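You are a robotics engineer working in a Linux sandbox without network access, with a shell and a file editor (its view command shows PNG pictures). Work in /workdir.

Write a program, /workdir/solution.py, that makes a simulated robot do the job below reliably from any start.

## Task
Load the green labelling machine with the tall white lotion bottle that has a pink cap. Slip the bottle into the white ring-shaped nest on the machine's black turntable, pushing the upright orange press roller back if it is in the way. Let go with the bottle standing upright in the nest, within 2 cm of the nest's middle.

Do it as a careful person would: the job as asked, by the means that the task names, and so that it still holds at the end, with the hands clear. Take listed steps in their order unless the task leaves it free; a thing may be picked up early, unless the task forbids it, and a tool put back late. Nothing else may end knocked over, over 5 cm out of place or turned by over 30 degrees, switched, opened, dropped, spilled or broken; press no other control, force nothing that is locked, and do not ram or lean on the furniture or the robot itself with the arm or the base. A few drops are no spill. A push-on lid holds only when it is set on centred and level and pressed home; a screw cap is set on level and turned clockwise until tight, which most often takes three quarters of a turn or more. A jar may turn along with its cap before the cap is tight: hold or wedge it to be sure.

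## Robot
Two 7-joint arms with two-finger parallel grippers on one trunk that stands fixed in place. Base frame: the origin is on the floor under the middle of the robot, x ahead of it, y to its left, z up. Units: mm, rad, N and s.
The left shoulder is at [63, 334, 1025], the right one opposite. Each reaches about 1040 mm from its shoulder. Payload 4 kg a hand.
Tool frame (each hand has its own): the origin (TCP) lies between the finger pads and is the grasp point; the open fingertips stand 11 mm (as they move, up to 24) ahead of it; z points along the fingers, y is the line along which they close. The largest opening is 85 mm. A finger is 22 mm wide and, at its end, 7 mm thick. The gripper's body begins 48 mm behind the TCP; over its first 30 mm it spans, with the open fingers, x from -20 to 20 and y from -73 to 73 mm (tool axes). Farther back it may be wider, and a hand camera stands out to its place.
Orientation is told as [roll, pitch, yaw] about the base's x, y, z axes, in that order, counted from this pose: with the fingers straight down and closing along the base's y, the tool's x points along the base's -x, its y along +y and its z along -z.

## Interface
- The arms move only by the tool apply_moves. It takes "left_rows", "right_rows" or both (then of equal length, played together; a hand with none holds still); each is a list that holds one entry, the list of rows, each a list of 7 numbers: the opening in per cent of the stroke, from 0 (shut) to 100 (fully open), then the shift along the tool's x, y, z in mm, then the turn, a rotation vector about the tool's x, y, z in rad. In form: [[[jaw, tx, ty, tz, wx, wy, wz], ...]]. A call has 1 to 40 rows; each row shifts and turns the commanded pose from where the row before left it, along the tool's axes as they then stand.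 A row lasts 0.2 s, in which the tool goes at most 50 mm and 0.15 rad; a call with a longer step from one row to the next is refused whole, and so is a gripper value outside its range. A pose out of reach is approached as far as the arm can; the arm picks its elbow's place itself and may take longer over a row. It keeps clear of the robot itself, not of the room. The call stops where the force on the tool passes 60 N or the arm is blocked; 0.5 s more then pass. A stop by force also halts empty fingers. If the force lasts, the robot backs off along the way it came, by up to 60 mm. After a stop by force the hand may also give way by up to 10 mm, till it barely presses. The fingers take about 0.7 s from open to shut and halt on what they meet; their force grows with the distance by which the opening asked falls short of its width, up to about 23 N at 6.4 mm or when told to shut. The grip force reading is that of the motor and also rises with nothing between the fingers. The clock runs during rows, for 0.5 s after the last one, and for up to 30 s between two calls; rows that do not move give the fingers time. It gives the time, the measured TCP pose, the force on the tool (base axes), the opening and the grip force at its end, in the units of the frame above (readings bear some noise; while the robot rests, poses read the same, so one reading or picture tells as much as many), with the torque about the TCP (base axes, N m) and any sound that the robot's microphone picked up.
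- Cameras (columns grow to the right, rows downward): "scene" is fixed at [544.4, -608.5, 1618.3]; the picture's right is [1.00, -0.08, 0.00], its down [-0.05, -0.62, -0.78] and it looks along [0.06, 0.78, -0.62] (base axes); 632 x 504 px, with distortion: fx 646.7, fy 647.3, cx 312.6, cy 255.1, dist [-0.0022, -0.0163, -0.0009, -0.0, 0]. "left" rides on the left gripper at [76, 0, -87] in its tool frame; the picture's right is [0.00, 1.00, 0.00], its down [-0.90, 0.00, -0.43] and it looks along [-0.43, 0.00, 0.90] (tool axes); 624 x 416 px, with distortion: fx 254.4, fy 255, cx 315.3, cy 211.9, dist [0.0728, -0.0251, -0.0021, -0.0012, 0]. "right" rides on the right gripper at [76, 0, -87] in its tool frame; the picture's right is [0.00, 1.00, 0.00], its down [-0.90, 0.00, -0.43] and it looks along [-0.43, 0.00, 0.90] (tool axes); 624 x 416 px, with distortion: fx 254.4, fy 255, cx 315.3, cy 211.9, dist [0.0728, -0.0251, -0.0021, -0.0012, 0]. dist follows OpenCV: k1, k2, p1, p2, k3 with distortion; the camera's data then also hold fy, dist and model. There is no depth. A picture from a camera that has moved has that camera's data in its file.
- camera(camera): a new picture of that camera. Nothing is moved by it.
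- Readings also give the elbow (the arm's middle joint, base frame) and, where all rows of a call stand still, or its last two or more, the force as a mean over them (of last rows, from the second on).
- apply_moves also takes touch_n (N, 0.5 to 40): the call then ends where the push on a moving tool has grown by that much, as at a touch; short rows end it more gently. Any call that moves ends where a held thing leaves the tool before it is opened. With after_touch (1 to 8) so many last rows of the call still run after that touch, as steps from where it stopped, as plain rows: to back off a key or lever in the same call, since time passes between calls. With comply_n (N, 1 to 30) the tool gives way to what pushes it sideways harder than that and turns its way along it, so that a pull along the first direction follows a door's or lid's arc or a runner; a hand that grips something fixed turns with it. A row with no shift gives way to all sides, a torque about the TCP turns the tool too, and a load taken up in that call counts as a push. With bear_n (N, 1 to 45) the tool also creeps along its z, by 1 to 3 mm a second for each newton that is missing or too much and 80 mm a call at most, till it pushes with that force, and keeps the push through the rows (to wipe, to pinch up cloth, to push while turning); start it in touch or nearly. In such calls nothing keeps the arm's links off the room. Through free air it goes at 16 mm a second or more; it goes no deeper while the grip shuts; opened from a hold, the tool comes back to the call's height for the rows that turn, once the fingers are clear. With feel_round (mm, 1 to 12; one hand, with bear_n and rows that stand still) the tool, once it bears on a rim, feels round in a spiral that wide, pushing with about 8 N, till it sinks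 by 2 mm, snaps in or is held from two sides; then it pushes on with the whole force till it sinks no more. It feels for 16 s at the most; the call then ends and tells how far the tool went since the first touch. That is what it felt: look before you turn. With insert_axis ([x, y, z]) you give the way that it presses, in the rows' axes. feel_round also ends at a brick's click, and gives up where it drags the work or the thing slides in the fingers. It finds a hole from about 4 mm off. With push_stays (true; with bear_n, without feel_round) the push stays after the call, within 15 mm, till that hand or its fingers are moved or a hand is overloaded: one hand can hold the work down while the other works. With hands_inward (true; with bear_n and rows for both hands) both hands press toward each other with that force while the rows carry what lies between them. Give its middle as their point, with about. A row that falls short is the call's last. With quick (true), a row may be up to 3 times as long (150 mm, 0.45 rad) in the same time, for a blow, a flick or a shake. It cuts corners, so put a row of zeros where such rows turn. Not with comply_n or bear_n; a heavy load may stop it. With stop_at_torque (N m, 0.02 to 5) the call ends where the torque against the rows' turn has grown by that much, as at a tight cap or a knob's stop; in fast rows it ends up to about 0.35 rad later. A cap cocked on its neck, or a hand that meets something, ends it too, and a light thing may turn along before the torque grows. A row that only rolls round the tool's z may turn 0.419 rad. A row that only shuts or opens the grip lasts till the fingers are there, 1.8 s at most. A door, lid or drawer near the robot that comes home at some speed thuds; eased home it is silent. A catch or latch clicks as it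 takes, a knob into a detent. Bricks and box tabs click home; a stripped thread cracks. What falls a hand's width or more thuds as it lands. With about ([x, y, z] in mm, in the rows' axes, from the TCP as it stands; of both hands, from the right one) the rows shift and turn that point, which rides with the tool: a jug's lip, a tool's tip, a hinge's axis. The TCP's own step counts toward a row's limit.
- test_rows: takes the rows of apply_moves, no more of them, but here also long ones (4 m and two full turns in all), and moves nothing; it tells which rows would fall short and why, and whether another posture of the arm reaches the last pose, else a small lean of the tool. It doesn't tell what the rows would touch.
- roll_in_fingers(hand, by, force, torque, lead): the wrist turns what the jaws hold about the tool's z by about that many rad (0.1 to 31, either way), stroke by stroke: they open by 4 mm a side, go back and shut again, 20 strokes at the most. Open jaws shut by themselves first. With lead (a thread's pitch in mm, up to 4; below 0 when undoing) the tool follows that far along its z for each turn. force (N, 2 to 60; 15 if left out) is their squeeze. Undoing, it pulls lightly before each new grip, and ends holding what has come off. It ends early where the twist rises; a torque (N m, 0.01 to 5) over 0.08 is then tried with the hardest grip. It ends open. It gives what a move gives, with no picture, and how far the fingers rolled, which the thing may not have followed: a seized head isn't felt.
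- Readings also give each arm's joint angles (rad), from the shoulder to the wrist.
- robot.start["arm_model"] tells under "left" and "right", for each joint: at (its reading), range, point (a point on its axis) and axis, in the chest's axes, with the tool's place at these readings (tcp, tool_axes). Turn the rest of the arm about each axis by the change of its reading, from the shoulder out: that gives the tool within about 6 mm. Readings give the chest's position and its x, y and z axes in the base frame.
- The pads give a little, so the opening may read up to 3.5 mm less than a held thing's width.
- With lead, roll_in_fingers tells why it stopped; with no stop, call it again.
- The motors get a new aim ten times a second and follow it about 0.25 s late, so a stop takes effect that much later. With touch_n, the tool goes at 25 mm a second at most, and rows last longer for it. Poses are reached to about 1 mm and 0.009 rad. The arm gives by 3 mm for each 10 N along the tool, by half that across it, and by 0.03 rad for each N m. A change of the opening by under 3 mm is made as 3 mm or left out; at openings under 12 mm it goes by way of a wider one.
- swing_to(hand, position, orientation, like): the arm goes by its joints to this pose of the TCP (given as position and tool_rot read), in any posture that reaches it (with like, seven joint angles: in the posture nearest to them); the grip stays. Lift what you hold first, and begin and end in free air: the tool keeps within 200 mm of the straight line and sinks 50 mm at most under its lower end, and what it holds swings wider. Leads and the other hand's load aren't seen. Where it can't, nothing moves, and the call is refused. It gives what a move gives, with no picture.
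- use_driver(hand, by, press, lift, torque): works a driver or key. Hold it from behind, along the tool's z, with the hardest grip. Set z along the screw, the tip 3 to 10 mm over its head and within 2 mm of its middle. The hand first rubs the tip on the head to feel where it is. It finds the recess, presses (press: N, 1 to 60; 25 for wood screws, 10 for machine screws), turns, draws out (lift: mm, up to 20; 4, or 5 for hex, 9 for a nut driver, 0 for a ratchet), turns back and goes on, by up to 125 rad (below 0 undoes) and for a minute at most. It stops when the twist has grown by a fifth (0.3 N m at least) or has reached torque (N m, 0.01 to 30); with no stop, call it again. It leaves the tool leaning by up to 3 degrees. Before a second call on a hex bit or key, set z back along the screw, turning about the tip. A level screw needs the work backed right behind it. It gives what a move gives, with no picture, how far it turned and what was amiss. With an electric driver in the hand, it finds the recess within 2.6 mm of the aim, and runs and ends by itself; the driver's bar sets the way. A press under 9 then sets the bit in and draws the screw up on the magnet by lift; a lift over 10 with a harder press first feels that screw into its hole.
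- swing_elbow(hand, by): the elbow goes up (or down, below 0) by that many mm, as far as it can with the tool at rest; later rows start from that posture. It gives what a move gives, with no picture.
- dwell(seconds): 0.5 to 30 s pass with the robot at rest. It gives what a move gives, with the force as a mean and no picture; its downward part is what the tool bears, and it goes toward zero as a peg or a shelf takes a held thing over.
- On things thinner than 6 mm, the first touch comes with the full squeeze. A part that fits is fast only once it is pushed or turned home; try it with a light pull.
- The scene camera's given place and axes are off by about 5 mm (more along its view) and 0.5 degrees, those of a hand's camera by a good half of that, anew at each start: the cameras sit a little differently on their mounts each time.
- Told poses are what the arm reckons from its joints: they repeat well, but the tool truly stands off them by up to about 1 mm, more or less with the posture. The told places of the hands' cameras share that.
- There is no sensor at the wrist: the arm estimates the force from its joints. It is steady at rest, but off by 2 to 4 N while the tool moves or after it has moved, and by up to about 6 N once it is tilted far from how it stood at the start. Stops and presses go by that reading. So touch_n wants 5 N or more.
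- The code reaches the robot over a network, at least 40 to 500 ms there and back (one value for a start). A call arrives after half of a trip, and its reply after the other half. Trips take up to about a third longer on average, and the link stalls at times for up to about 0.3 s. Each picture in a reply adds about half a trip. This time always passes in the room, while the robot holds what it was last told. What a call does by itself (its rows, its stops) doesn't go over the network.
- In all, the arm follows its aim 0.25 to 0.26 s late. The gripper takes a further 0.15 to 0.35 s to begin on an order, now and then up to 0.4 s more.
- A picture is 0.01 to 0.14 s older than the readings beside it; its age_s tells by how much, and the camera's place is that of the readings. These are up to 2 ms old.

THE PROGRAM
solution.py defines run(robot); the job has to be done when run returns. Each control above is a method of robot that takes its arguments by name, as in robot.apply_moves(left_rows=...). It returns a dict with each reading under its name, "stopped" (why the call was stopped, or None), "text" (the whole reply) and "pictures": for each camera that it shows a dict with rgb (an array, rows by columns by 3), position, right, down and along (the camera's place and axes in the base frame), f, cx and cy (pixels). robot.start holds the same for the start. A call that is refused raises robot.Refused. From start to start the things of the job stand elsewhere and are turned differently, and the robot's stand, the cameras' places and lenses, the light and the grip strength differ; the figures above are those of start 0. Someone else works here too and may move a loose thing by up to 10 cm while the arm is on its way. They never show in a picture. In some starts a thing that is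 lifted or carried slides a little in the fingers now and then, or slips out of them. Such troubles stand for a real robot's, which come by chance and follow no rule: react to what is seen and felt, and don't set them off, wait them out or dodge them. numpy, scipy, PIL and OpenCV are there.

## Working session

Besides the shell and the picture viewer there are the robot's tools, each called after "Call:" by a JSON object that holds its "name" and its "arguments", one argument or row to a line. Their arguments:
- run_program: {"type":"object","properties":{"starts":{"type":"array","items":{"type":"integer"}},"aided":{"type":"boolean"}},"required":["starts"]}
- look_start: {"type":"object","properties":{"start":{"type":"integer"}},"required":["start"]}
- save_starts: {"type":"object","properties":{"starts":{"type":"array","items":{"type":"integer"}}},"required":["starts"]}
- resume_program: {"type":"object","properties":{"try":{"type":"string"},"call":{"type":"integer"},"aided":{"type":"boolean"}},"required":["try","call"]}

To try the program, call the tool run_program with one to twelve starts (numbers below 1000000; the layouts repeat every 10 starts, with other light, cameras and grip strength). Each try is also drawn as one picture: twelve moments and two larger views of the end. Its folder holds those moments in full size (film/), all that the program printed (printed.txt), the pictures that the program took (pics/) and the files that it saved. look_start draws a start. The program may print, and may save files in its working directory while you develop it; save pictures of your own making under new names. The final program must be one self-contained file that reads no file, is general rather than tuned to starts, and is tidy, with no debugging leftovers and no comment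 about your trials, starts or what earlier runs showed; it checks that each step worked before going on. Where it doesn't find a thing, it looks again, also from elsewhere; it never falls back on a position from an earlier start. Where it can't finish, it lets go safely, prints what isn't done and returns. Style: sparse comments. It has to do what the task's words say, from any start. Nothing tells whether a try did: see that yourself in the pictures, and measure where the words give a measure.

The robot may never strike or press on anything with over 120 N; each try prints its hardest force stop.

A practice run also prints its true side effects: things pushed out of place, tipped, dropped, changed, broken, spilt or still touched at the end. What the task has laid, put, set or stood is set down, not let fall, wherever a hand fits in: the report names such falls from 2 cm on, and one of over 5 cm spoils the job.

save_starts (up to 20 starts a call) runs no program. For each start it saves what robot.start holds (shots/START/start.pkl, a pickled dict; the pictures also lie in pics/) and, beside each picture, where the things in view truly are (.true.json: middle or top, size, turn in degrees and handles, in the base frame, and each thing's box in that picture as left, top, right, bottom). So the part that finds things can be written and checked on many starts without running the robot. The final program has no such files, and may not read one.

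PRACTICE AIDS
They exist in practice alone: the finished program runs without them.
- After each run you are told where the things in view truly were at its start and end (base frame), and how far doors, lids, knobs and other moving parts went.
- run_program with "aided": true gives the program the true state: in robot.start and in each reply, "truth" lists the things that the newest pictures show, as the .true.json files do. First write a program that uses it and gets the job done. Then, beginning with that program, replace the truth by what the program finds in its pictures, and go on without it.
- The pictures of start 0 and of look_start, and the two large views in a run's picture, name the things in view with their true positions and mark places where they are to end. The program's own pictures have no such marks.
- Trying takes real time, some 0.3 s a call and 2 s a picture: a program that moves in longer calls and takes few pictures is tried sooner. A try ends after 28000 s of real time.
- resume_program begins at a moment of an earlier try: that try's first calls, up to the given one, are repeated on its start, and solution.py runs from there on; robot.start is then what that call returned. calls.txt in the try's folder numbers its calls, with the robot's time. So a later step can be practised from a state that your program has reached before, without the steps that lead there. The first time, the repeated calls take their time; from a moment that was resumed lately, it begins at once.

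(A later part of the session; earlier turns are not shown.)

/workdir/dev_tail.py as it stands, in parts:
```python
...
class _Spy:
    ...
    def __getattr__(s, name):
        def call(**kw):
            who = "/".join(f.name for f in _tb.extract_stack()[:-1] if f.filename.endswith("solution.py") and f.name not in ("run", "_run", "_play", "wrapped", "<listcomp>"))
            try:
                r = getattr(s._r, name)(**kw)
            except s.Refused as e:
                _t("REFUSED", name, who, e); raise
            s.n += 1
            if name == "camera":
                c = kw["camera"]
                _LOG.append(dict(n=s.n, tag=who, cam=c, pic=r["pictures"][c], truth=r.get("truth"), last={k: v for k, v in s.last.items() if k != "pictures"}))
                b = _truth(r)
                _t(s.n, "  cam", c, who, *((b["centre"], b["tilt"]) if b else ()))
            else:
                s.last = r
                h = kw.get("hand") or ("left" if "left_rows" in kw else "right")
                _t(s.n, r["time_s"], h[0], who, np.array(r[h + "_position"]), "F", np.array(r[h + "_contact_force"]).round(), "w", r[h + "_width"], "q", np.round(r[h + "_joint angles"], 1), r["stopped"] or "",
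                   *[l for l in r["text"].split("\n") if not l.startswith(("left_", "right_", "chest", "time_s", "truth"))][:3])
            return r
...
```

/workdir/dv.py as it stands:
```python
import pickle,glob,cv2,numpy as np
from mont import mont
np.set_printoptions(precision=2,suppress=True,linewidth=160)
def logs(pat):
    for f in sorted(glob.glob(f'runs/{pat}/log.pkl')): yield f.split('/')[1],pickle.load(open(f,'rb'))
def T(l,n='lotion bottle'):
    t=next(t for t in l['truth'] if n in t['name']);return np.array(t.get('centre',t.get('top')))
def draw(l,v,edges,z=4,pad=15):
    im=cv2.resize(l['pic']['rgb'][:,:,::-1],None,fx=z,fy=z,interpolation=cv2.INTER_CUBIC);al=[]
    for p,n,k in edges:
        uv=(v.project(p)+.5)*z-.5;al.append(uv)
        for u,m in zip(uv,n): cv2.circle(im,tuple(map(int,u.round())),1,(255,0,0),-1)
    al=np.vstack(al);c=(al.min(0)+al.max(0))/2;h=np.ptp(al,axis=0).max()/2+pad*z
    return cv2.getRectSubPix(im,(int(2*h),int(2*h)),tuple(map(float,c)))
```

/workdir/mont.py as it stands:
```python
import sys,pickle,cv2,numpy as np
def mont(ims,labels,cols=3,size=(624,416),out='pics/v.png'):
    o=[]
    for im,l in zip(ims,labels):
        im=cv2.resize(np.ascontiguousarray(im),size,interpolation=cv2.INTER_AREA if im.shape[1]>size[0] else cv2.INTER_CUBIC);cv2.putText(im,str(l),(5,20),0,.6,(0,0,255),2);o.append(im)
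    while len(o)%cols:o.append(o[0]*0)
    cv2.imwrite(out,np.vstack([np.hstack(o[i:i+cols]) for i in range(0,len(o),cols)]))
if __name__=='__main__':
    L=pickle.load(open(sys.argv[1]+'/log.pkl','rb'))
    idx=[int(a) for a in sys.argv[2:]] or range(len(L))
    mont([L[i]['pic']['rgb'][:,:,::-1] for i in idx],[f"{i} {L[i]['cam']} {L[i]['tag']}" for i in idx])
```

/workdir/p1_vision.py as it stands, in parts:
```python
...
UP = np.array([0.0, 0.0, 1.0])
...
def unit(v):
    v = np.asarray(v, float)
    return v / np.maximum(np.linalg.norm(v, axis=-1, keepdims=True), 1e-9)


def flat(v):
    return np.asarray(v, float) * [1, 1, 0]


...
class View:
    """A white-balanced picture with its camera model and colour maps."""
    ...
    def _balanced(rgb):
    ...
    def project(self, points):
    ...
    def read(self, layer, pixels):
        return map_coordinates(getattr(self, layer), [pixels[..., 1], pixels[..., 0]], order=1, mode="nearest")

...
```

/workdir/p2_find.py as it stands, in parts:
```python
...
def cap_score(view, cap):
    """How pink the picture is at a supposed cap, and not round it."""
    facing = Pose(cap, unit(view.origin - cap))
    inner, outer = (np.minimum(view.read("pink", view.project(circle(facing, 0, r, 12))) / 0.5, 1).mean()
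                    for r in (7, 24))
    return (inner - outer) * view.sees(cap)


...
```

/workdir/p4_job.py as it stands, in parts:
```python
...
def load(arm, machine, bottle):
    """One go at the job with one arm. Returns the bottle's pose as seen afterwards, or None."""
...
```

Call:
{"name": "run_program", "arguments": {
  "starts": [21,22,23,25,26,27,29,31,39],
  "aided": true
}}

```text
start 21: the program ran to its end; ended at 230 s after 136 calls; force stops 0; side effects: none; picture: runs/007_start21/film.png
truly, at the start (base frame, mm): lotion bottle middle [703.0, 135.0, 960.0], turned -66.0 degrees; bottle labeller turntable nest top [759.0, -225.0, 982.0], turned -90.0 degrees
truly, at the end (base frame, mm): lotion bottle middle [758.0, -225.0, 1052.0], turned -67.0 degrees; bottle labeller turntable nest top [759.0, -225.0, 982.0], turned -90.0 degrees; bottle labeller press roller middle [806.0, -225.0, 1049.0], slid to -0.0 (shut 0.0, open 26.0); bottle labeller turntable middle [759.0, -225.0, 982.0], turned to -0.0 degrees (shut 0.0, open 360.0); bottle labeller middle [809.0, -180.0, 997.0], turned -90.0 degrees; bottle labeller crank middle [759.0, -394.0, 981.0], turned to -0.0 degrees (shut 0.0, open 360.0); fitted label roll middle [849.0, -70.0, 1000.0], turned -90.0 degrees; blister sealer temp dial middle [732.0, -600.0, 956.0], turned to 0.0 degrees (shut 0.0, open 70.0)
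truly, parts that move: checkweigher power switch turns from 0 (shut) to 24 (open) degrees: -0 at the start, -0 to -0 on the way, -0 at the end; checkweigher tare key slides from 0 (shut) to 3 (open) mm: -0 at the start, -0 to -0 on the way, -0 at the end; checkweigher platter slides from 0 (shut) to 5 (open) mm: 0.5 at the start, 0.5 to 0.5 on the way, 0.5 at the end; bottle labeller press roller slides from 0 (shut) to 26 (open) mm: -0 at the start, -0 to -0 on the way, -0 at the end; bottle labeller turntable turns from 0 (shut) to 360 (open) degrees: -0 at the start, -0 to -0 on the way, -0 at the end; bottle labeller crank turns from 0 (shut) to 360 (open) degrees: -0 at the start, -0 to -0 on the way, -0 at the end; blister sealer power switch turns from 0 (shut) to 24 (open) degrees: -0 at the start, -0 to -0 on the way, -0 at the end; blister sealer temp dial turns from 0 (shut) to 70 (open) degrees: 0 at the start, 0 to 0 on the way, 0 at the end
Setback: the bottle no longer stands where it was seen.
Setback: the bottle slipped out of the fingers.
Setback: the bottle no longer stands where it was seen.
Setback: the bottle is not between the fingers.
Done: the bottle stands in the nest.

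start 22: the program ran to its end; ended at 130 s after 71 calls; force stops 0; side effects: none; picture: runs/007_start22/film.png
truly, at the start (base frame, mm): lotion bottle middle [844.0, 218.0, 960.0], turned -164.0 degrees; bottle labeller turntable nest top [809.0, -125.0, 982.0], turned -90.0 degrees
truly, at the end (base frame, mm): lotion bottle middle [809.0, -124.0, 1052.0], turned -149.0 degrees; bottle labeller turntable nest top [809.0, -125.0, 982.0], turned -90.0 degrees; bottle labeller press roller middle [856.0, -125.0, 1049.0], slid to -0.0 (shut 0.0, open 26.0); bottle labeller turntable middle [809.0, -125.0, 982.0], turned to 0.0 degrees (shut 0.0, open 360.0); bottle labeller crank middle [809.0, -294.0, 981.0], turned to 0.0 degrees (shut 0.0, open 360.0); bottle labeller middle [859.0, -80.0, 997.0], turned -90.0 degrees; fitted label roll middle [899.0, 30.0, 1000.0], turned -90.0 degrees; blister sealer power switch middle [790.0, -565.0, 952.0], turned to -0.0 degrees (shut 0.0, open 24.0)
truly, parts that move: checkweigher power switch turns from 0 (shut) to 24 (open) degrees: -0 at the start, -0 to -0 on the way, -0 at the end; checkweigher tare key slides from 0 (shut) to 3 (open) mm: -0 at the start, -0 to -0 on the way, -0 at the end; bottle labeller crank turns from 0 (shut) to 360 (open) degrees: -0 at the start, -0 to -0 on the way, 0 at the end; bottle labeller press roller slides from 0 (shut) to 26 (open) mm: -0 at the start, -0 to -0 on the way, -0 at the end; bottle labeller turntable turns from 0 (shut) to 360 (open) degrees: -0 at the start, -0 to -0 on the way, 0 at the end; blister sealer temp dial turns from 0 (shut) to 70 (open) degrees: 0 at the start, 0 to 0 on the way, 0 at the end; blister sealer power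 switch turns from 0 (shut) to 24 (open) degrees: -0 at the start, -0 to -0 on the way, -0 at the end; narrow labelling cabinet drawer slides from 0 (shut) to 360 (open) mm: 0 at the start, 0 to 0 on the way, 0 at the end
Setback: the left hand was stopped: stopped in row 4 (left hand): the held thing left the tool; the commanded pose is now the measured one.
Done: the bottle stands in the nest.

start 23: the program ran to its end; ended at 78 s after 47 calls; force stops 0; side effects: none; picture: runs/007_start23/film.png
truly, at the start (base frame, mm): lotion bottle middle [666.0, 180.0, 960.0], turned -30.0 degrees; bottle labeller turntable nest top [859.0, -125.0, 982.0], turned -90.0 degrees
truly, at the end (base frame, mm): lotion bottle middle [859.0, -124.0, 1052.0], turned -10.0 degrees; bottle labeller turntable nest top [859.0, -125.0, 982.0], turned -90.0 degrees; bottle labeller press roller middle [906.0, -125.0, 1049.0], slid to -0.0 (shut 0.0, open 26.0); bottle labeller turntable middle [859.0, -125.0, 982.0], turned to 0.0 degrees (shut 0.0, open 360.0); bottle labeller middle [909.0, -80.0, 997.0], turned -90.0 degrees; bottle labeller crank middle [859.0, -294.0, 981.0], turned to 0.0 degrees (shut 0.0, open 360.0); fitted label roll middle [949.0, 30.0, 1000.0], turned -90.0 degrees; blister sealer temp dial middle [832.0, -500.0, 956.0], turned to 0.0 degrees (shut 0.0, open 70.0); blister sealer power switch middle [840.0, -565.0, 952.0], turned to -0.0 degrees (shut 0.0, open 24.0)
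truly, parts that move: checkweigher power switch turns from 0 (shut) to 24 (open) degrees: -0 at the start, -0 to -0 on the way, -0 at the end; checkweigher tare key slides from 0 (shut) to 3 (open) mm: -0 at the start, -0 to -0 on the way, -0 at the end; bottle labeller crank turns from 0 (shut) to 360 (open) degrees: -0 at the start, -0 to -0 on the way, 0 at the end; bottle labeller press roller slides from 0 (shut) to 26 (open) mm: -0 at the start, -0 to -0 on the way, -0 at the end; bottle labeller turntable turns from 0 (shut) to 360 (open) degrees: -0 at the start, -0 to -0 on the way, 0 at the end; blister sealer temp dial turns from 0 (shut) to 70 (open) degrees: 0 at the start, 0 to 0 on the way, 0 at the end; blister sealer power switch turns from 0 (shut) to 24 (open) degrees: -0 at the start, -0 to -0 on the way, -0 at the end; narrow labelling cabinet drawer slides from 0 (shut) to 360 (open) mm: 0 at the start, 0 to 0 on the way, 0 at the end
Done: the bottle stands in the nest.

start 25: the program ran to its end; ended at 320 s after 166 calls; force stops 0; side effects: none; picture: runs/007_start25/film.png
truly, at the start (base frame, mm): lotion bottle middle [640.0, 1.0, 960.0], turned -48.0 degrees; bottle labeller turntable nest top [809.0, -125.0, 982.0], turned -90.0 degrees
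truly, at the end (base frame, mm): lotion bottle middle [809.0, -124.0, 1052.0], turned -18.0 degrees; bottle labeller turntable nest top [809.0, -125.0, 982.0], turned -90.0 degrees; bottle labeller crank middle [809.0, -294.0, 981.0], turned to 0.0 degrees (shut 0.0, open 360.0)
truly, parts that move: checkweigher power switch turns from 0 (shut) to 24 (open) degrees: -0 at the start, -0 to -0 on the way, -0 at the end; checkweigher tare key slides from 0 (shut) to 3 (open) mm: -0 at the start, -0 to -0 on the way, -0 at the end; bottle labeller crank turns from 0 (shut) to 360 (open) degrees: -0 at the start, -0 to -0 on the way, 0 at the end; bottle labeller press roller slides from 0 (shut) to 26 (open) mm: -0 at the start, -0 to -0 on the way, -0 at the end; bottle labeller turntable turns from 0 (shut) to 360 (open) degrees: -0 at the start, -0 to -0 on the way, 0 at the end; blister sealer temp dial turns from 0 (shut) to 70 (open) degrees: 0 at the start, 0 to 0 on the way, 0 at the end; blister sealer power switch turns from 0 (shut) to 24 (open) degrees: -0 at the start, -0 to -0 on the way, -0 at the end; narrow labelling cabinet drawer slides from 0 (shut) to 360 (open) mm: 0 at the start, 0 to 0 on the way, 0 at the end
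Setback: the bottle is not between the fingers.
Setback: the bottle was not seen standing in the nest.
Setback: the machine's nest was not found.
Setback: the machine's nest was not found.
Setback: the machine's nest was not found.
Setback: the machine's nest was not found.
Setback: the machine's nest was not found.
Setback: the machine's nest was not found.
Not done: the bottle does not stand in the nest.

start 26: the program ran to its end; ended at 89 s after 45 calls; force stops 0; side effects: none; picture: runs/007_start26/film.png
truly, at the start (base frame, mm): lotion bottle middle [776.0, 158.0, 960.0], turned 61.0 degrees; bottle labeller turntable nest top [809.0, -225.0, 982.0], turned -90.0 degrees
truly, at the end (base frame, mm): lotion bottle middle [808.0, -225.0, 1052.0], turned 53.0 degrees; bottle labeller turntable nest top [809.0, -225.0, 982.0], turned -90.0 degrees; bottle labeller press roller middle [856.0, -225.0, 1049.0], slid to -0.0 (shut 0.0, open 26.0); bottle labeller turntable middle [809.0, -225.0, 982.0], turned to -0.0 degrees (shut 0.0, open 360.0); bottle labeller middle [859.0, -180.0, 997.0], turned -90.0 degrees; fitted label roll middle [899.0, -70.0, 1000.0], turned -90.0 degrees; bottle labeller crank middle [809.0, -394.0, 981.0], turned to -0.0 degrees (shut 0.0, open 360.0); blister sealer temp dial middle [782.0, -600.0, 956.0], turned to 0.0 degrees (shut 0.0, open 70.0)
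truly, parts that move: checkweigher power switch turns from 0 (shut) to 24 (open) degrees: -0 at the start, -0 to -0 on the way, -0 at the end; checkweigher tare key slides from 0 (shut) to 3 (open) mm: -0 at the start, -0 to -0 on the way, -0 at the end; bottle labeller press roller slides from 0 (shut) to 26 (open) mm: -0 at the start, -0 to -0 on the way, -0 at the end; bottle labeller turntable turns from 0 (shut) to 360 (open) degrees: -0 at the start, -0 to -0 on the way, -0 at the end; bottle labeller crank turns from 0 (shut) to 360 (open) degrees: -0 at the start, -0 to -0 on the way, -0 at the end; blister sealer temp dial turns from 0 (shut) to 70 (open) degrees: 0 at the start, 0 to 0 on the way, 0 at the end; narrow labelling cabinet drawer slides from 0 (shut) to 360 (open) mm: 0 at the start, 0 to 0 on the way, 0 at the end; checkweigher platter slides from 0 (shut) to 5 (open) mm: 0.5 at the start, 0.5 to 0.5 on the way, 0.5 at the end
Done: the bottle stands in the nest.

start 27: the program ran to its end; ended at 95 s after 61 calls; force stops 0; side effects: none; picture: runs/007_start27/film.png
truly, at the start (base frame, mm): lotion bottle middle [638.0, -61.0, 960.0], turned 52.0 degrees; bottle labeller turntable nest top [809.0, -225.0, 982.0], turned -90.0 degrees
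truly, at the end (base frame, mm): lotion bottle middle [809.0, -225.0, 1052.0], turned 37.0 degrees; bottle labeller turntable nest top [809.0, -225.0, 982.0], turned -90.0 degrees; bottle labeller press roller middle [856.0, -225.0, 1049.0], slid to -0.0 (shut 0.0, open 26.0); bottle labeller turntable middle [809.0, -225.0, 982.0], turned to -0.0 degrees (shut 0.0, open 360.0); bottle labeller crank middle [809.0, -394.0, 981.0], turned to -0.0 degrees (shut 0.0, open 360.0); bottle labeller middle [859.0, -180.0, 997.0], turned -90.0 degrees; fitted label roll middle [899.0, -70.0, 1000.0], turned -90.0 degrees; cream pot middle [659.0, 580.0, 921.0], turned -90.0 degrees; checkweigher tare key middle [797.0, 325.0, 932.0], slid to -0.0 (shut 0.0, open 3.0); checkweigher power switch middle [797.0, 280.0, 932.0], turned to -0.0 degrees (shut 0.0, open 24.0); cream pot middle [759.0, 580.0, 921.0], turned -90.0 degrees; blister sealer temp dial middle [782.0, -600.0, 956.0], turned to 0.0 degrees (shut 0.0, open 70.0)
truly, parts that move: checkweigher power switch turns from 0 (shut) to 24 (open) degrees: -0 at the start, -0 to -0 on the way, -0 at the end; checkweigher tare key slides from 0 (shut) to 3 (open) mm: -0 at the start, -0 to -0 on the way, -0 at the end; bottle labeller press roller slides from 0 (shut) to 26 (open) mm: -0 at the start, -0 to -0 on the way, -0 at the end; bottle labeller turntable turns from 0 (shut) to 360 (open) degrees: -0 at the start, -0 to -0 on the way, -0 at the end; bottle labeller crank turns from 0 (shut) to 360 (open) degrees: -0 at the start, -0 to -0 on the way, -0 at the end; blister sealer temp dial turns from 0 (shut) to 70 (open) degrees: 0 at the start, 0 to 0 on the way, 0 at the end; narrow labelling cabinet drawer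 slides from 0 (shut) to 360 (open) mm: 0 at the start, 0 to 0 on the way, 0 at the end; narrow labelling cabinet key turns from 0 (shut) to 90 (open) degrees: -0 at the start, -0 to -0 on the way, -0 at the end
Setback: the bottle no longer stands where it was seen.
Done: the bottle stands in the nest.

start 29: the program ran to its end; ended at 75 s after 43 calls; force stops 0; side effects: none; picture: runs/007_start29/film.png
truly, at the start (base frame, mm): lotion bottle middle [595.0, -57.0, 960.0], turned -171.0 degrees; bottle labeller turntable nest top [809.0, -225.0, 982.0], turned -90.0 degrees
truly, at the end (base frame, mm): lotion bottle middle [809.0, -224.0, 1052.0], turned -173.0 degrees; bottle labeller turntable nest top [809.0, -225.0, 982.0], turned -90.0 degrees; bottle labeller press roller middle [856.0, -225.0, 1049.0], slid to -0.0 (shut 0.0, open 26.0); bottle labeller turntable middle [809.0, -225.0, 982.0], turned to -0.0 degrees (shut 0.0, open 360.0); bottle labeller crank middle [809.0, -394.0, 981.0], turned to -0.0 degrees (shut 0.0, open 360.0); bottle labeller middle [859.0, -180.0, 997.0], turned -90.0 degrees; fitted label roll middle [899.0, -70.0, 1000.0], turned -90.0 degrees; cream pot middle [659.0, 580.0, 921.0], turned -90.0 degrees; checkweigher tare key middle [797.0, 325.0, 932.0], slid to -0.0 (shut 0.0, open 3.0); checkweigher power switch middle [797.0, 280.0, 932.0], turned to -0.0 degrees (shut 0.0, open 24.0); cream pot middle [759.0, 580.0, 921.0], turned -90.0 degrees; blister sealer temp dial middle [782.0, -600.0, 956.0], turned to 0.0 degrees (shut 0.0, open 70.0)
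truly, parts that move: checkweigher power switch turns from 0 (shut) to 24 (open) degrees: -0 at the start, -0 to -0 on the way, -0 at the end; checkweigher tare key slides from 0 (shut) to 3 (open) mm: -0 at the start, -0 to -0 on the way, -0 at the end; bottle labeller press roller slides from 0 (shut) to 26 (open) mm: -0 at the start, -0 to -0 on the way, -0 at the end; bottle labeller turntable turns from 0 (shut) to 360 (open) degrees: -0 at the start, -0 to -0 on the way, -0 at the end; bottle labeller crank turns from 0 (shut) to 360 (open) degrees: -0 at the start, -0 to -0 on the way, -0 at the end; blister sealer temp dial turns from 0 (shut) to 70 (open) degrees: 0 at the start, 0 to 0 on the way, 0 at the end; narrow labelling cabinet drawer slides from 0 (shut) to 360 (open) mm: 0 at the start, 0 to 0 on the way, 0 at the end; narrow labelling cabinet key turns from 0 (shut) to 90 (open) degrees: -0 at the start, -0 to -0 on the way, -0 at the end
Done: the bottle stands in the nest.

start 31: the program ran to its end; ended at 84 s after 45 calls; force stops 0; side effects: none; picture: runs/007_start31/film.png
truly, at the start (base frame, mm): lotion bottle middle [703.0, 135.0, 960.0], turned -66.0 degrees; bottle labeller turntable nest top [759.0, -225.0, 982.0], turned -90.0 degrees
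truly, at the end (base frame, mm): lotion bottle middle [760.0, -225.0, 1052.0], turned -58.0 degrees; bottle labeller turntable nest top [759.0, -225.0, 982.0], turned -90.0 degrees; bottle labeller press roller middle [806.0, -225.0, 1049.0], slid to -0.0 (shut 0.0, open 26.0); bottle labeller turntable middle [759.0, -225.0, 982.0], turned to 0.0 degrees (shut 0.0, open 360.0); bottle labeller middle [809.0, -180.0, 997.0], turned -90.0 degrees; bottle labeller crank middle [759.0, -394.0, 981.0], turned to 0.0 degrees (shut 0.0, open 360.0); fitted label roll middle [849.0, -70.0, 1000.0], turned -90.0 degrees
truly, parts that move: checkweigher power switch turns from 0 (shut) to 24 (open) degrees: -0 at the start, -0 to -0 on the way, -0 at the end; checkweigher tare key slides from 0 (shut) to 3 (open) mm: -0 at the start, -0 to -0 on the way, -0 at the end; checkweigher platter slides from 0 (shut) to 5 (open) mm: 0.5 at the start, 0.5 to 0.5 on the way, 0.5 at the end; bottle labeller press roller slides from 0 (shut) to 26 (open) mm: -0 at the start, -0 to -0 on the way, -0 at the end; bottle labeller turntable turns from 0 (shut) to 360 (open) degrees: -0 at the start, -0 to -0 on the way, 0 at the end; bottle labeller crank turns from 0 (shut) to 360 (open) degrees: -0 at the start, -0 to -0 on the way, 0 at the end; blister sealer power switch turns from 0 (shut) to 24 (open) degrees: -0 at the start, -0 to -0 on the way, -0 at the end; blister sealer temp dial turns from 0 (shut) to 70 (open) degrees: 0 at the start, 0 to 0 on the way, 0 at the end
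Done: the bottle stands in the nest.

start 39: the program ran to its end; ended at 65 s after 43 calls; force stops 0; side effects: none; picture: runs/007_start39/film.png
truly, at the start (base frame, mm): lotion bottle middle [595.0, -57.0, 960.0], turned -171.0 degrees; bottle labeller turntable nest top [809.0, -225.0, 982.0], turned -90.0 degrees
truly, at the end (base frame, mm): lotion bottle middle [809.0, -224.0, 1052.0], turned -173.0 degrees; bottle labeller turntable nest top [809.0, -225.0, 982.0], turned -90.0 degrees; bottle labeller press roller middle [856.0, -225.0, 1049.0], slid to -0.0 (shut 0.0, open 26.0); bottle labeller turntable middle [809.0, -225.0, 982.0], turned to 0.0 degrees (shut 0.0, open 360.0); bottle labeller crank middle [809.0, -394.0, 981.0], turned to 0.0 degrees (shut 0.0, open 360.0); bottle labeller middle [859.0, -180.0, 997.0], turned -90.0 degrees; fitted label roll middle [899.0, -70.0, 1000.0], turned -90.0 degrees; cream pot middle [659.0, 580.0, 921.0], turned -90.0 degrees; checkweigher tare key middle [797.0, 325.0, 932.0], slid to -0.0 (shut 0.0, open 3.0); checkweigher power switch middle [797.0, 280.0, 932.0], turned to -0.0 degrees (shut 0.0, open 24.0); cream pot middle [759.0, 580.0, 921.0], turned -90.0 degrees; blister sealer temp dial middle [782.0, -600.0, 956.0], turned to 0.0 degrees (shut 0.0, open 70.0)
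truly, parts that move: checkweigher power switch turns from 0 (shut) to 24 (open) degrees: -0 at the start, -0 to -0 on the way, -0 at the end; checkweigher tare key slides from 0 (shut) to 3 (open) mm: -0 at the start, -0 to -0 on the way, -0 at the end; bottle labeller press roller slides from 0 (shut) to 26 (open) mm: -0 at the start, -0 to -0 on the way, -0 at the end; bottle labeller turntable turns from 0 (shut) to 360 (open) degrees: -0 at the start, -0 to -0 on the way, 0 at the end; bottle labeller crank turns from 0 (shut) to 360 (open) degrees: -0 at the start, -0 to -0 on the way, 0 at the end; blister sealer temp dial turns from 0 (shut) to 70 (open) degrees: 0 at the start, 0 to 0 on the way, 0 at the end; narrow labelling cabinet drawer slides from 0 (shut) to 360 (open) mm: 0 at the start, 0 to 0 on the way, 0 at the end; narrow labelling cabinet key turns from 0 (shut) to 90 (open) degrees: -0 at the start, -0 to -0 on the way, -0 at the end
Done: the bottle stands in the nest.
```

```bash
cd /workdir && cat > tr.sh <<'E'
#!/bin/bash
# tr.sh run from to : compact trace
awk -v a=$2 -v b=$3 '/^[0-9]/{n=$1} n>=a&&n<=b' runs/$1/trace.txt | sed -E 's/load\///; s/\/move\/slide//; s/\/look//; s/ q \[[^]]*\]//; s/\[0\. 0\. 1\.\]/UP/; s/ +/ /g; s/the commanded pose is now the measured one//g' | grep -v plan_grip | cut -c1-${4:-170}
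E
chmod +x tr.sh; for r in runs/007_*; do echo $r; grep -B1 -E "(find_bottle|find_in_hand) None" $r/trace.txt | grep cam | cut -c1-120 | head -5; done; ./tr.sh 007_start22 19 32; ./tr.sh 007_start21 36 52
```

```text
runs/007_start21
17   cam left load/take/reach_for/look [703.0, 135.0, 960.0] 0
66   cam left load/take/reach_for/look [703.0, 137.0, 960.0] 0
88   cam left load/take/look [703.0, 137.0, 960.0] 0
runs/007_start22
runs/007_start23
runs/007_start25
19   cam left load/take/look [640.0, 1.0, 960.0] 0
49   cam left load/carry_over/carry/check_hold/look [704.0, -69.0, 1107.0] 0
53   cam left load/carry/check_hold/look [808.0, -125.0, 1107.0] 0
67   cam left load/look [809.0, -124.0, 1052.0] 0
runs/007_start26
runs/007_start27
17   cam right load/take/reach_for/look [638.0, -61.0, 960.0] 0
runs/007_start29
runs/007_start31
31   cam left load/carry_over/carry/check_hold/look [701.0, -136.0, 1107.0] 0
runs/007_start39
27   cam right load/carry_over/carry/check_hold/look [646.0, -113.0, 1106.0] 1
19 cam left take [844.0, 218.0, 960.0] 0
 = find_in_hand [841.58 216.86 894.36] [-0. 0. 1.] grip 82.4 tilt [-0.18 0.03]
20 44.8 l take/set_jaws [837. 218.7 976.3] F [ 3. -0. -2.] w 44.5 left joints allow a turn about the tool's z of: [5.934, -2.793]
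21 cam left take/check_hold [844.0, 218.0, 960.0] 0
 = find_in_hand [842.15 216.45 893.37] UP grip 82.9 tilt [0.01 0.02]
22 48.1 l carry_over/carry [ 837.2 219.3 1054. ] F [ 4. -0. -2.] w 0.0 stopped in row 4 (left hand): the held thing left the tool;  left joints allow a turn about the too
23 50.7 l set_jaws [ 837.2 219.4 1054.5] F [ 4. -1. -2.] w 68.0 left joints allow a turn about the tool's z of: [6.109, -2.793]
24 52.3 l rise/slide [ 797. 225.5 1073.4] F [ 4. -1. -4.] w 68.0 left joints allow a turn about the tool's z of: [6.109, -2.793]
25 54.1 l rise/slide [ 796.8 225.4 1158.3] F [ 3. -1. -3.] w 68.0 left joints allow a turn about the tool's z of: [4.363, -4.363]
26 56.3 l set_jaws [ 796.9 225.2 1158.1] F [ 2. -1. -3.] w 84.7 left joints allow a turn about the tool's z of: [4.363, -4.363]
27 61.6 l survey/swing [ 590. 269.6 1260.1] F [ 2. -2. -2.] w 84.7 
28 63.6 r survey/swing [ 590.2 -269.4 1259.5] F [ 1. -1. 0.] w 85.3 
29 cam left survey [844.0, 214.0, 960.0] 0
30 cam right survey [844.0, 214.0, 960.0] 0
 = find_nest [ 809.44 -125.43 983.05] 
 = find_machine [ 809.44 -125.43 983.05] 0.012586859584755933 42.74599324102092 
 = find_bottle [841.81 214.57 893.85] UP 
31 66.8 r slide [ 559.6 -400.9 1260.6] F [ 0. -1. -1.] w 85.3 right joints allow a turn about the tool's z of: [4.538, -3.316]
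32 72.2 l clear_nest/measure_machine [ 738.3 -126.1 1163.7] F [ 3. 0. -3.] w 84.7 left joints allow a turn about the tool's z of: [4.363, -1.745]
36 70.1 l take/reach_for [ 626.9 159.9 1003.2] F [-2. -0. 1.] w 85.2 left joints allow a turn about the tool's z of: [5.934, -2.269]
37 cam left take/reach_for [703.0, 135.0, 960.0] 0
 = find_bottle [701.67 136.54 892.41] UP 
38 74.7 l take/reach_for [697.7 138.3 975. ] F [-3. 1. 1.] w 85.2 left joints allow a turn about the tool's z of: [5.934, -2.793]
39 cam left take [703.0, 135.0, 960.0] 0
 = find_in_hand [703. 135.66 891.86] [-0.01 -0. 1. ] grip 83.2 tilt [-0.53 -0.12]
40 77.5 l take/set_jaws [697.2 138.3 975.5] F [-2. -0. 3.] w 43.9 left joints allow a turn about the tool's z of: [5.934, -2.793]
41 cam left take/check_hold [704.0, 136.0, 960.0] 0
 = find_in_hand [704.18 136.46 890.65] [-0.01 -0. 1. ] grip 84.9 tilt [-0.37 -0.23]
42 79.2 l carry_over/carry [ 698. 138.4 1048.1] F [-0. -0. -3.] w 43.9 left joints allow a turn about the tool's z of: [5.934, -2.793]
43 cam left carry_over/carry/check_hold [704.0, 136.0, 1033.0] 1
 = find_in_hand [703.99 136.58 963.65] [ 0. -0. 1.] grip 84.4 tilt [ 0.25 -0.17]
44 81.1 l carry_over/carry [ 697.5 138.5 1122.6] F [-1. 1. -2.] w 29.5 stopped in row 4 (left hand): the held thing left the tool;  left joints allow a turn about the too
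45 82.4 l put_back/carry_over/carry [ 697.7 138.1 1066.2] F [-1. 0. 1.] w 0.0 left joints allow a turn about the tool's z of: [5.934, -2.793]
46 84.8 l set_jaws [ 697.6 138.3 1066.4] F [-0. 0. 1.] w 68.9 left joints allow a turn about the tool's z of: [5.934, -2.793]
47 86.3 l rise/slide [ 658.8 151. 1085.3] F [-0. -2. -0.] w 68.9 left joints allow a turn about the tool's z of: [5.934, -2.443]
48 87.7 l rise/slide [ 658.4 150.1 1156.6] F [-1. 0. -0.] w 68.9 left joints allow a turn about the tool's z of: [6.109, -1.571]
49 89.7 l set_jaws [ 658.7 150.7 1156.1] F [-1. -0. 0.] w 85.2 left joints allow a turn about the tool's z of: [6.109, -1.571]
50 97.4 l survey/swing [ 590.4 270.4 1260.4] F [ 1. -0. -2.] w 85.2 
51 99.3 r survey/swing [ 589.5 -269.2 1260. ] F [ 1. -3. -1.] w 85.2 
52 cam left survey [703.0, 137.0, 960.0] 0
```

```bash
cd /workdir && sed -i 's/not l.startswith(("left_", "right_", "chest", "time_s", "truth"))/not l.startswith(("left", "right", "chest", "time_s", "truth", "stopped"))/' dev_tail.py && sed -i 's/s\/ q \\\[/s\/ (left|right) joints allow.*\/\/; &/' tr.sh && cat >> dv.py <<'E'

from scipy.spatial.transform import Rotation as _R
_C={}
def get(run,n):
    if run not in _C: _C[run]=pickle.load(open(glob.glob(f'runs/{run}/log.pkl')[0],'rb'))
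    return next(l for l in _C[run] if l['n']==n)
def tcp(l):
    h=l['cam'];return np.array(l['last'][h+'_position']),_R.from_euler('xyz',l['last'][h+'_tool_rot']).as_matrix()@np.diag([-1.,1,-1])
def show(items,cols=3,size=(520,347)):
    mont([get(r,n)['pic']['rgb'][:,:,::-1] for r,n in items],[f'{r} {n}' for r,n in items],cols,size)
E
python - <<'E'
from dv import *
show([('007_start21',17),('007_start21',88),('007_start25',19),('007_start25',49),('007_start25',53),('007_start25',67),('007_start27',17),('007_start31',31),('007_start39',27)])
E
```

```text
(no output)
```

View /workdir/pics/v.png

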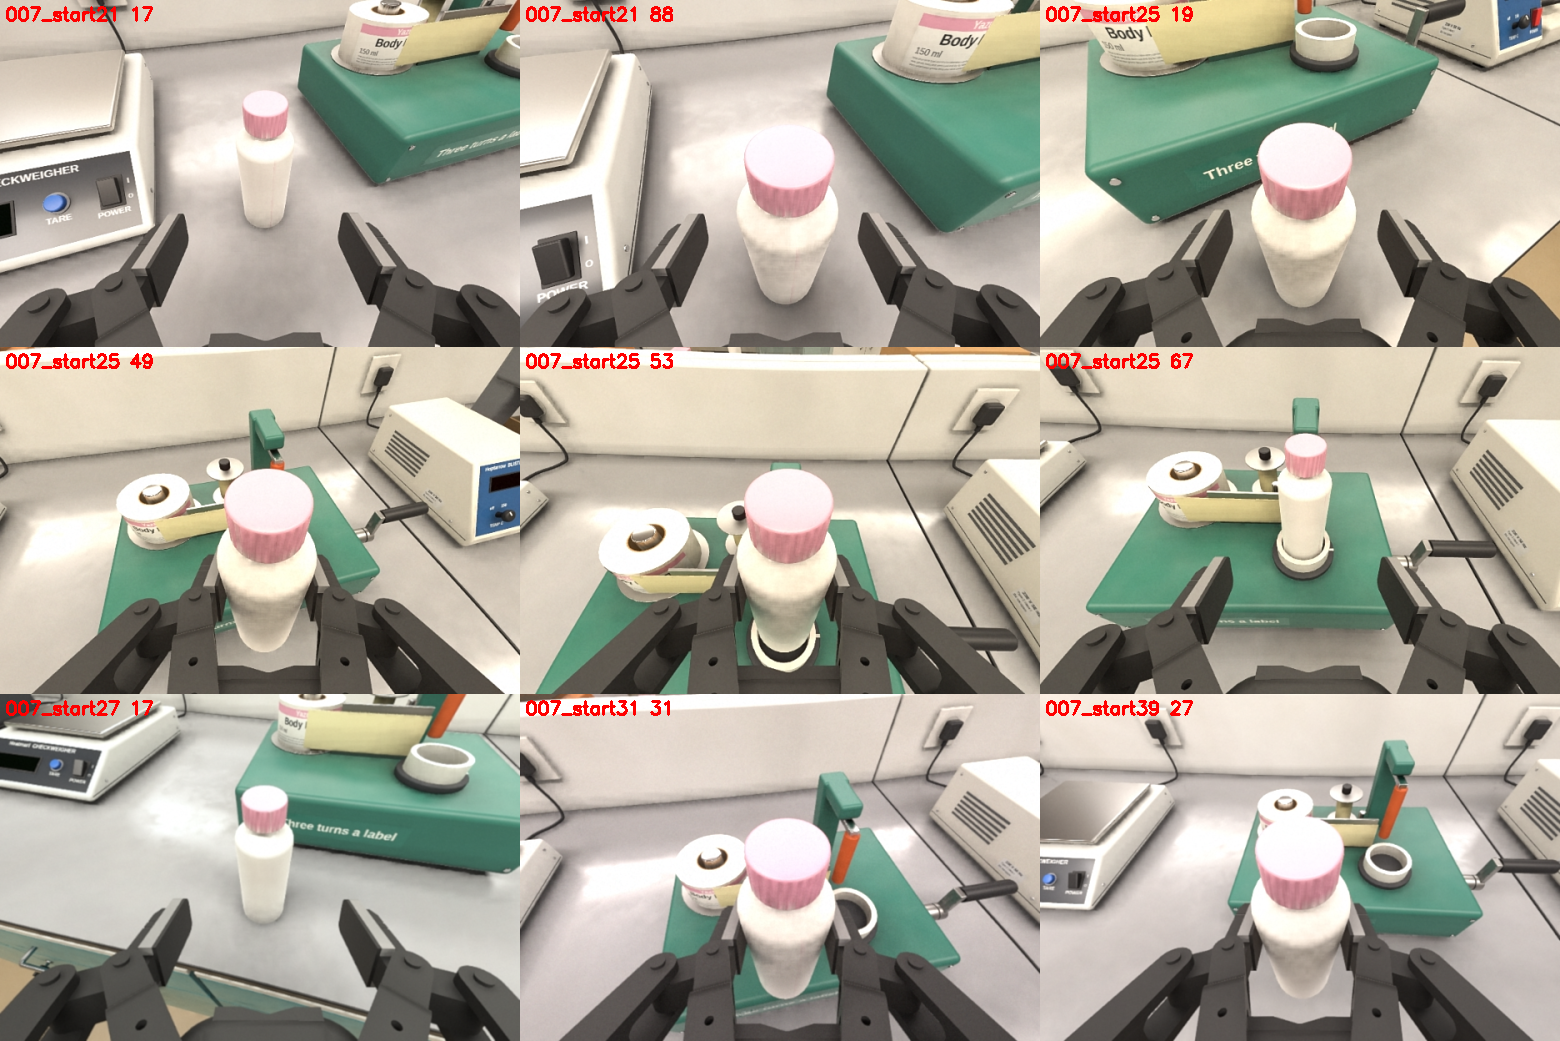

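```bash
cd /workdir && cat > t10.py <<'E'
from dv import *
exec(open('p1_vision.py').read()+open('p2_find.py').read())
items=[('007_start21',17),('007_start21',88),('007_start25',19),('007_start25',49),('007_start25',53),('007_start25',67),('007_start27',17),('007_start31',31),('007_start39',27)]
ims=[]
for r,n in items:
    l=get(r,n);v=View(l['pic']);b=T(l);rgb=cv2.blur(l['pic']['rgb'].astype(np.float32),(3,3));bal=View._balanced(rgb)
    near=unit(flat(v.origin-b));o=[]
    for p in (b+70*UP,b+60*UP+15*near,b+45*UP+18*near):
        u=v.project(p).round().astype(int);o+=[rgb[u[1],u[0]].astype(int),round(float(v.pink[u[1],u[0]]),2)]
    print(r,n,*o,'cast',(rgb/bal)[rgb.max(2)<230].mean(0),round(float(cap_score(v,b+61*UP)),2))
    ims.append(np.dstack([(v.pink*255).astype(np.uint8)]*3))
mont(ims,[i[1] for i in items],3,(416,277))
E
python t10.py
```

```text
007_start21 17 [254 244 249] 0.14 [220 151 156] 0.84 [254 254 254] 0.0 cast [1.06 1.   0.95] 0.68
007_start21 88 [254 247 254] 0.03 [198 135 141] 0.88 [253 244 227] 0.0 cast [1.06 1.   0.94] 0.41
007_start25 19 [254 246 247] 0.02 [185 125 124] 0.84 [254 247 220] 0.0 cast [1.07 1.01 0.92] 0.42
007_start25 49 [255 247 248] 0.05 [185 123 123] 0.9 [254 250 221] 0.0 cast [1.08 1.01  nan] 0.5
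007_start25 53 [254 244 246] 0.1 [196 131 131] 0.92 [253 245 218] 0.0 cast [1.08 1.02 0.91] 0.57
007_start25 67 [255 246 245] 0.09 [233 157 158] 0.95 [254 254 254] 0.0 cast [1.08 1.01 0.91] 0.59
007_start27 17 [254 252 254] 0.03 [200 159 157] 0.47 [254 255 254] 0.0 cast [1.02 1.01 0.97] 0.76
007_start31 31 [253 248 253] 0.0 [194 128 140] 0.98 [254 251 237] 0.0 cast [1.05 0.99 0.95] 0.34
007_start39 27 [254 254 254] 0.0 [194 129 139] 0.95 [254 252 240] 0.0 cast [1.05 1.   0.95] 0.19/workdir/t10.py:10: RuntimeWarning: invalid value encountered in divide
  print(r,n,*o,'cast',(rgb/bal)[rgb.max(2)<230].mean(0),round(float(cap_score(v,b+61*UP)),2))
```

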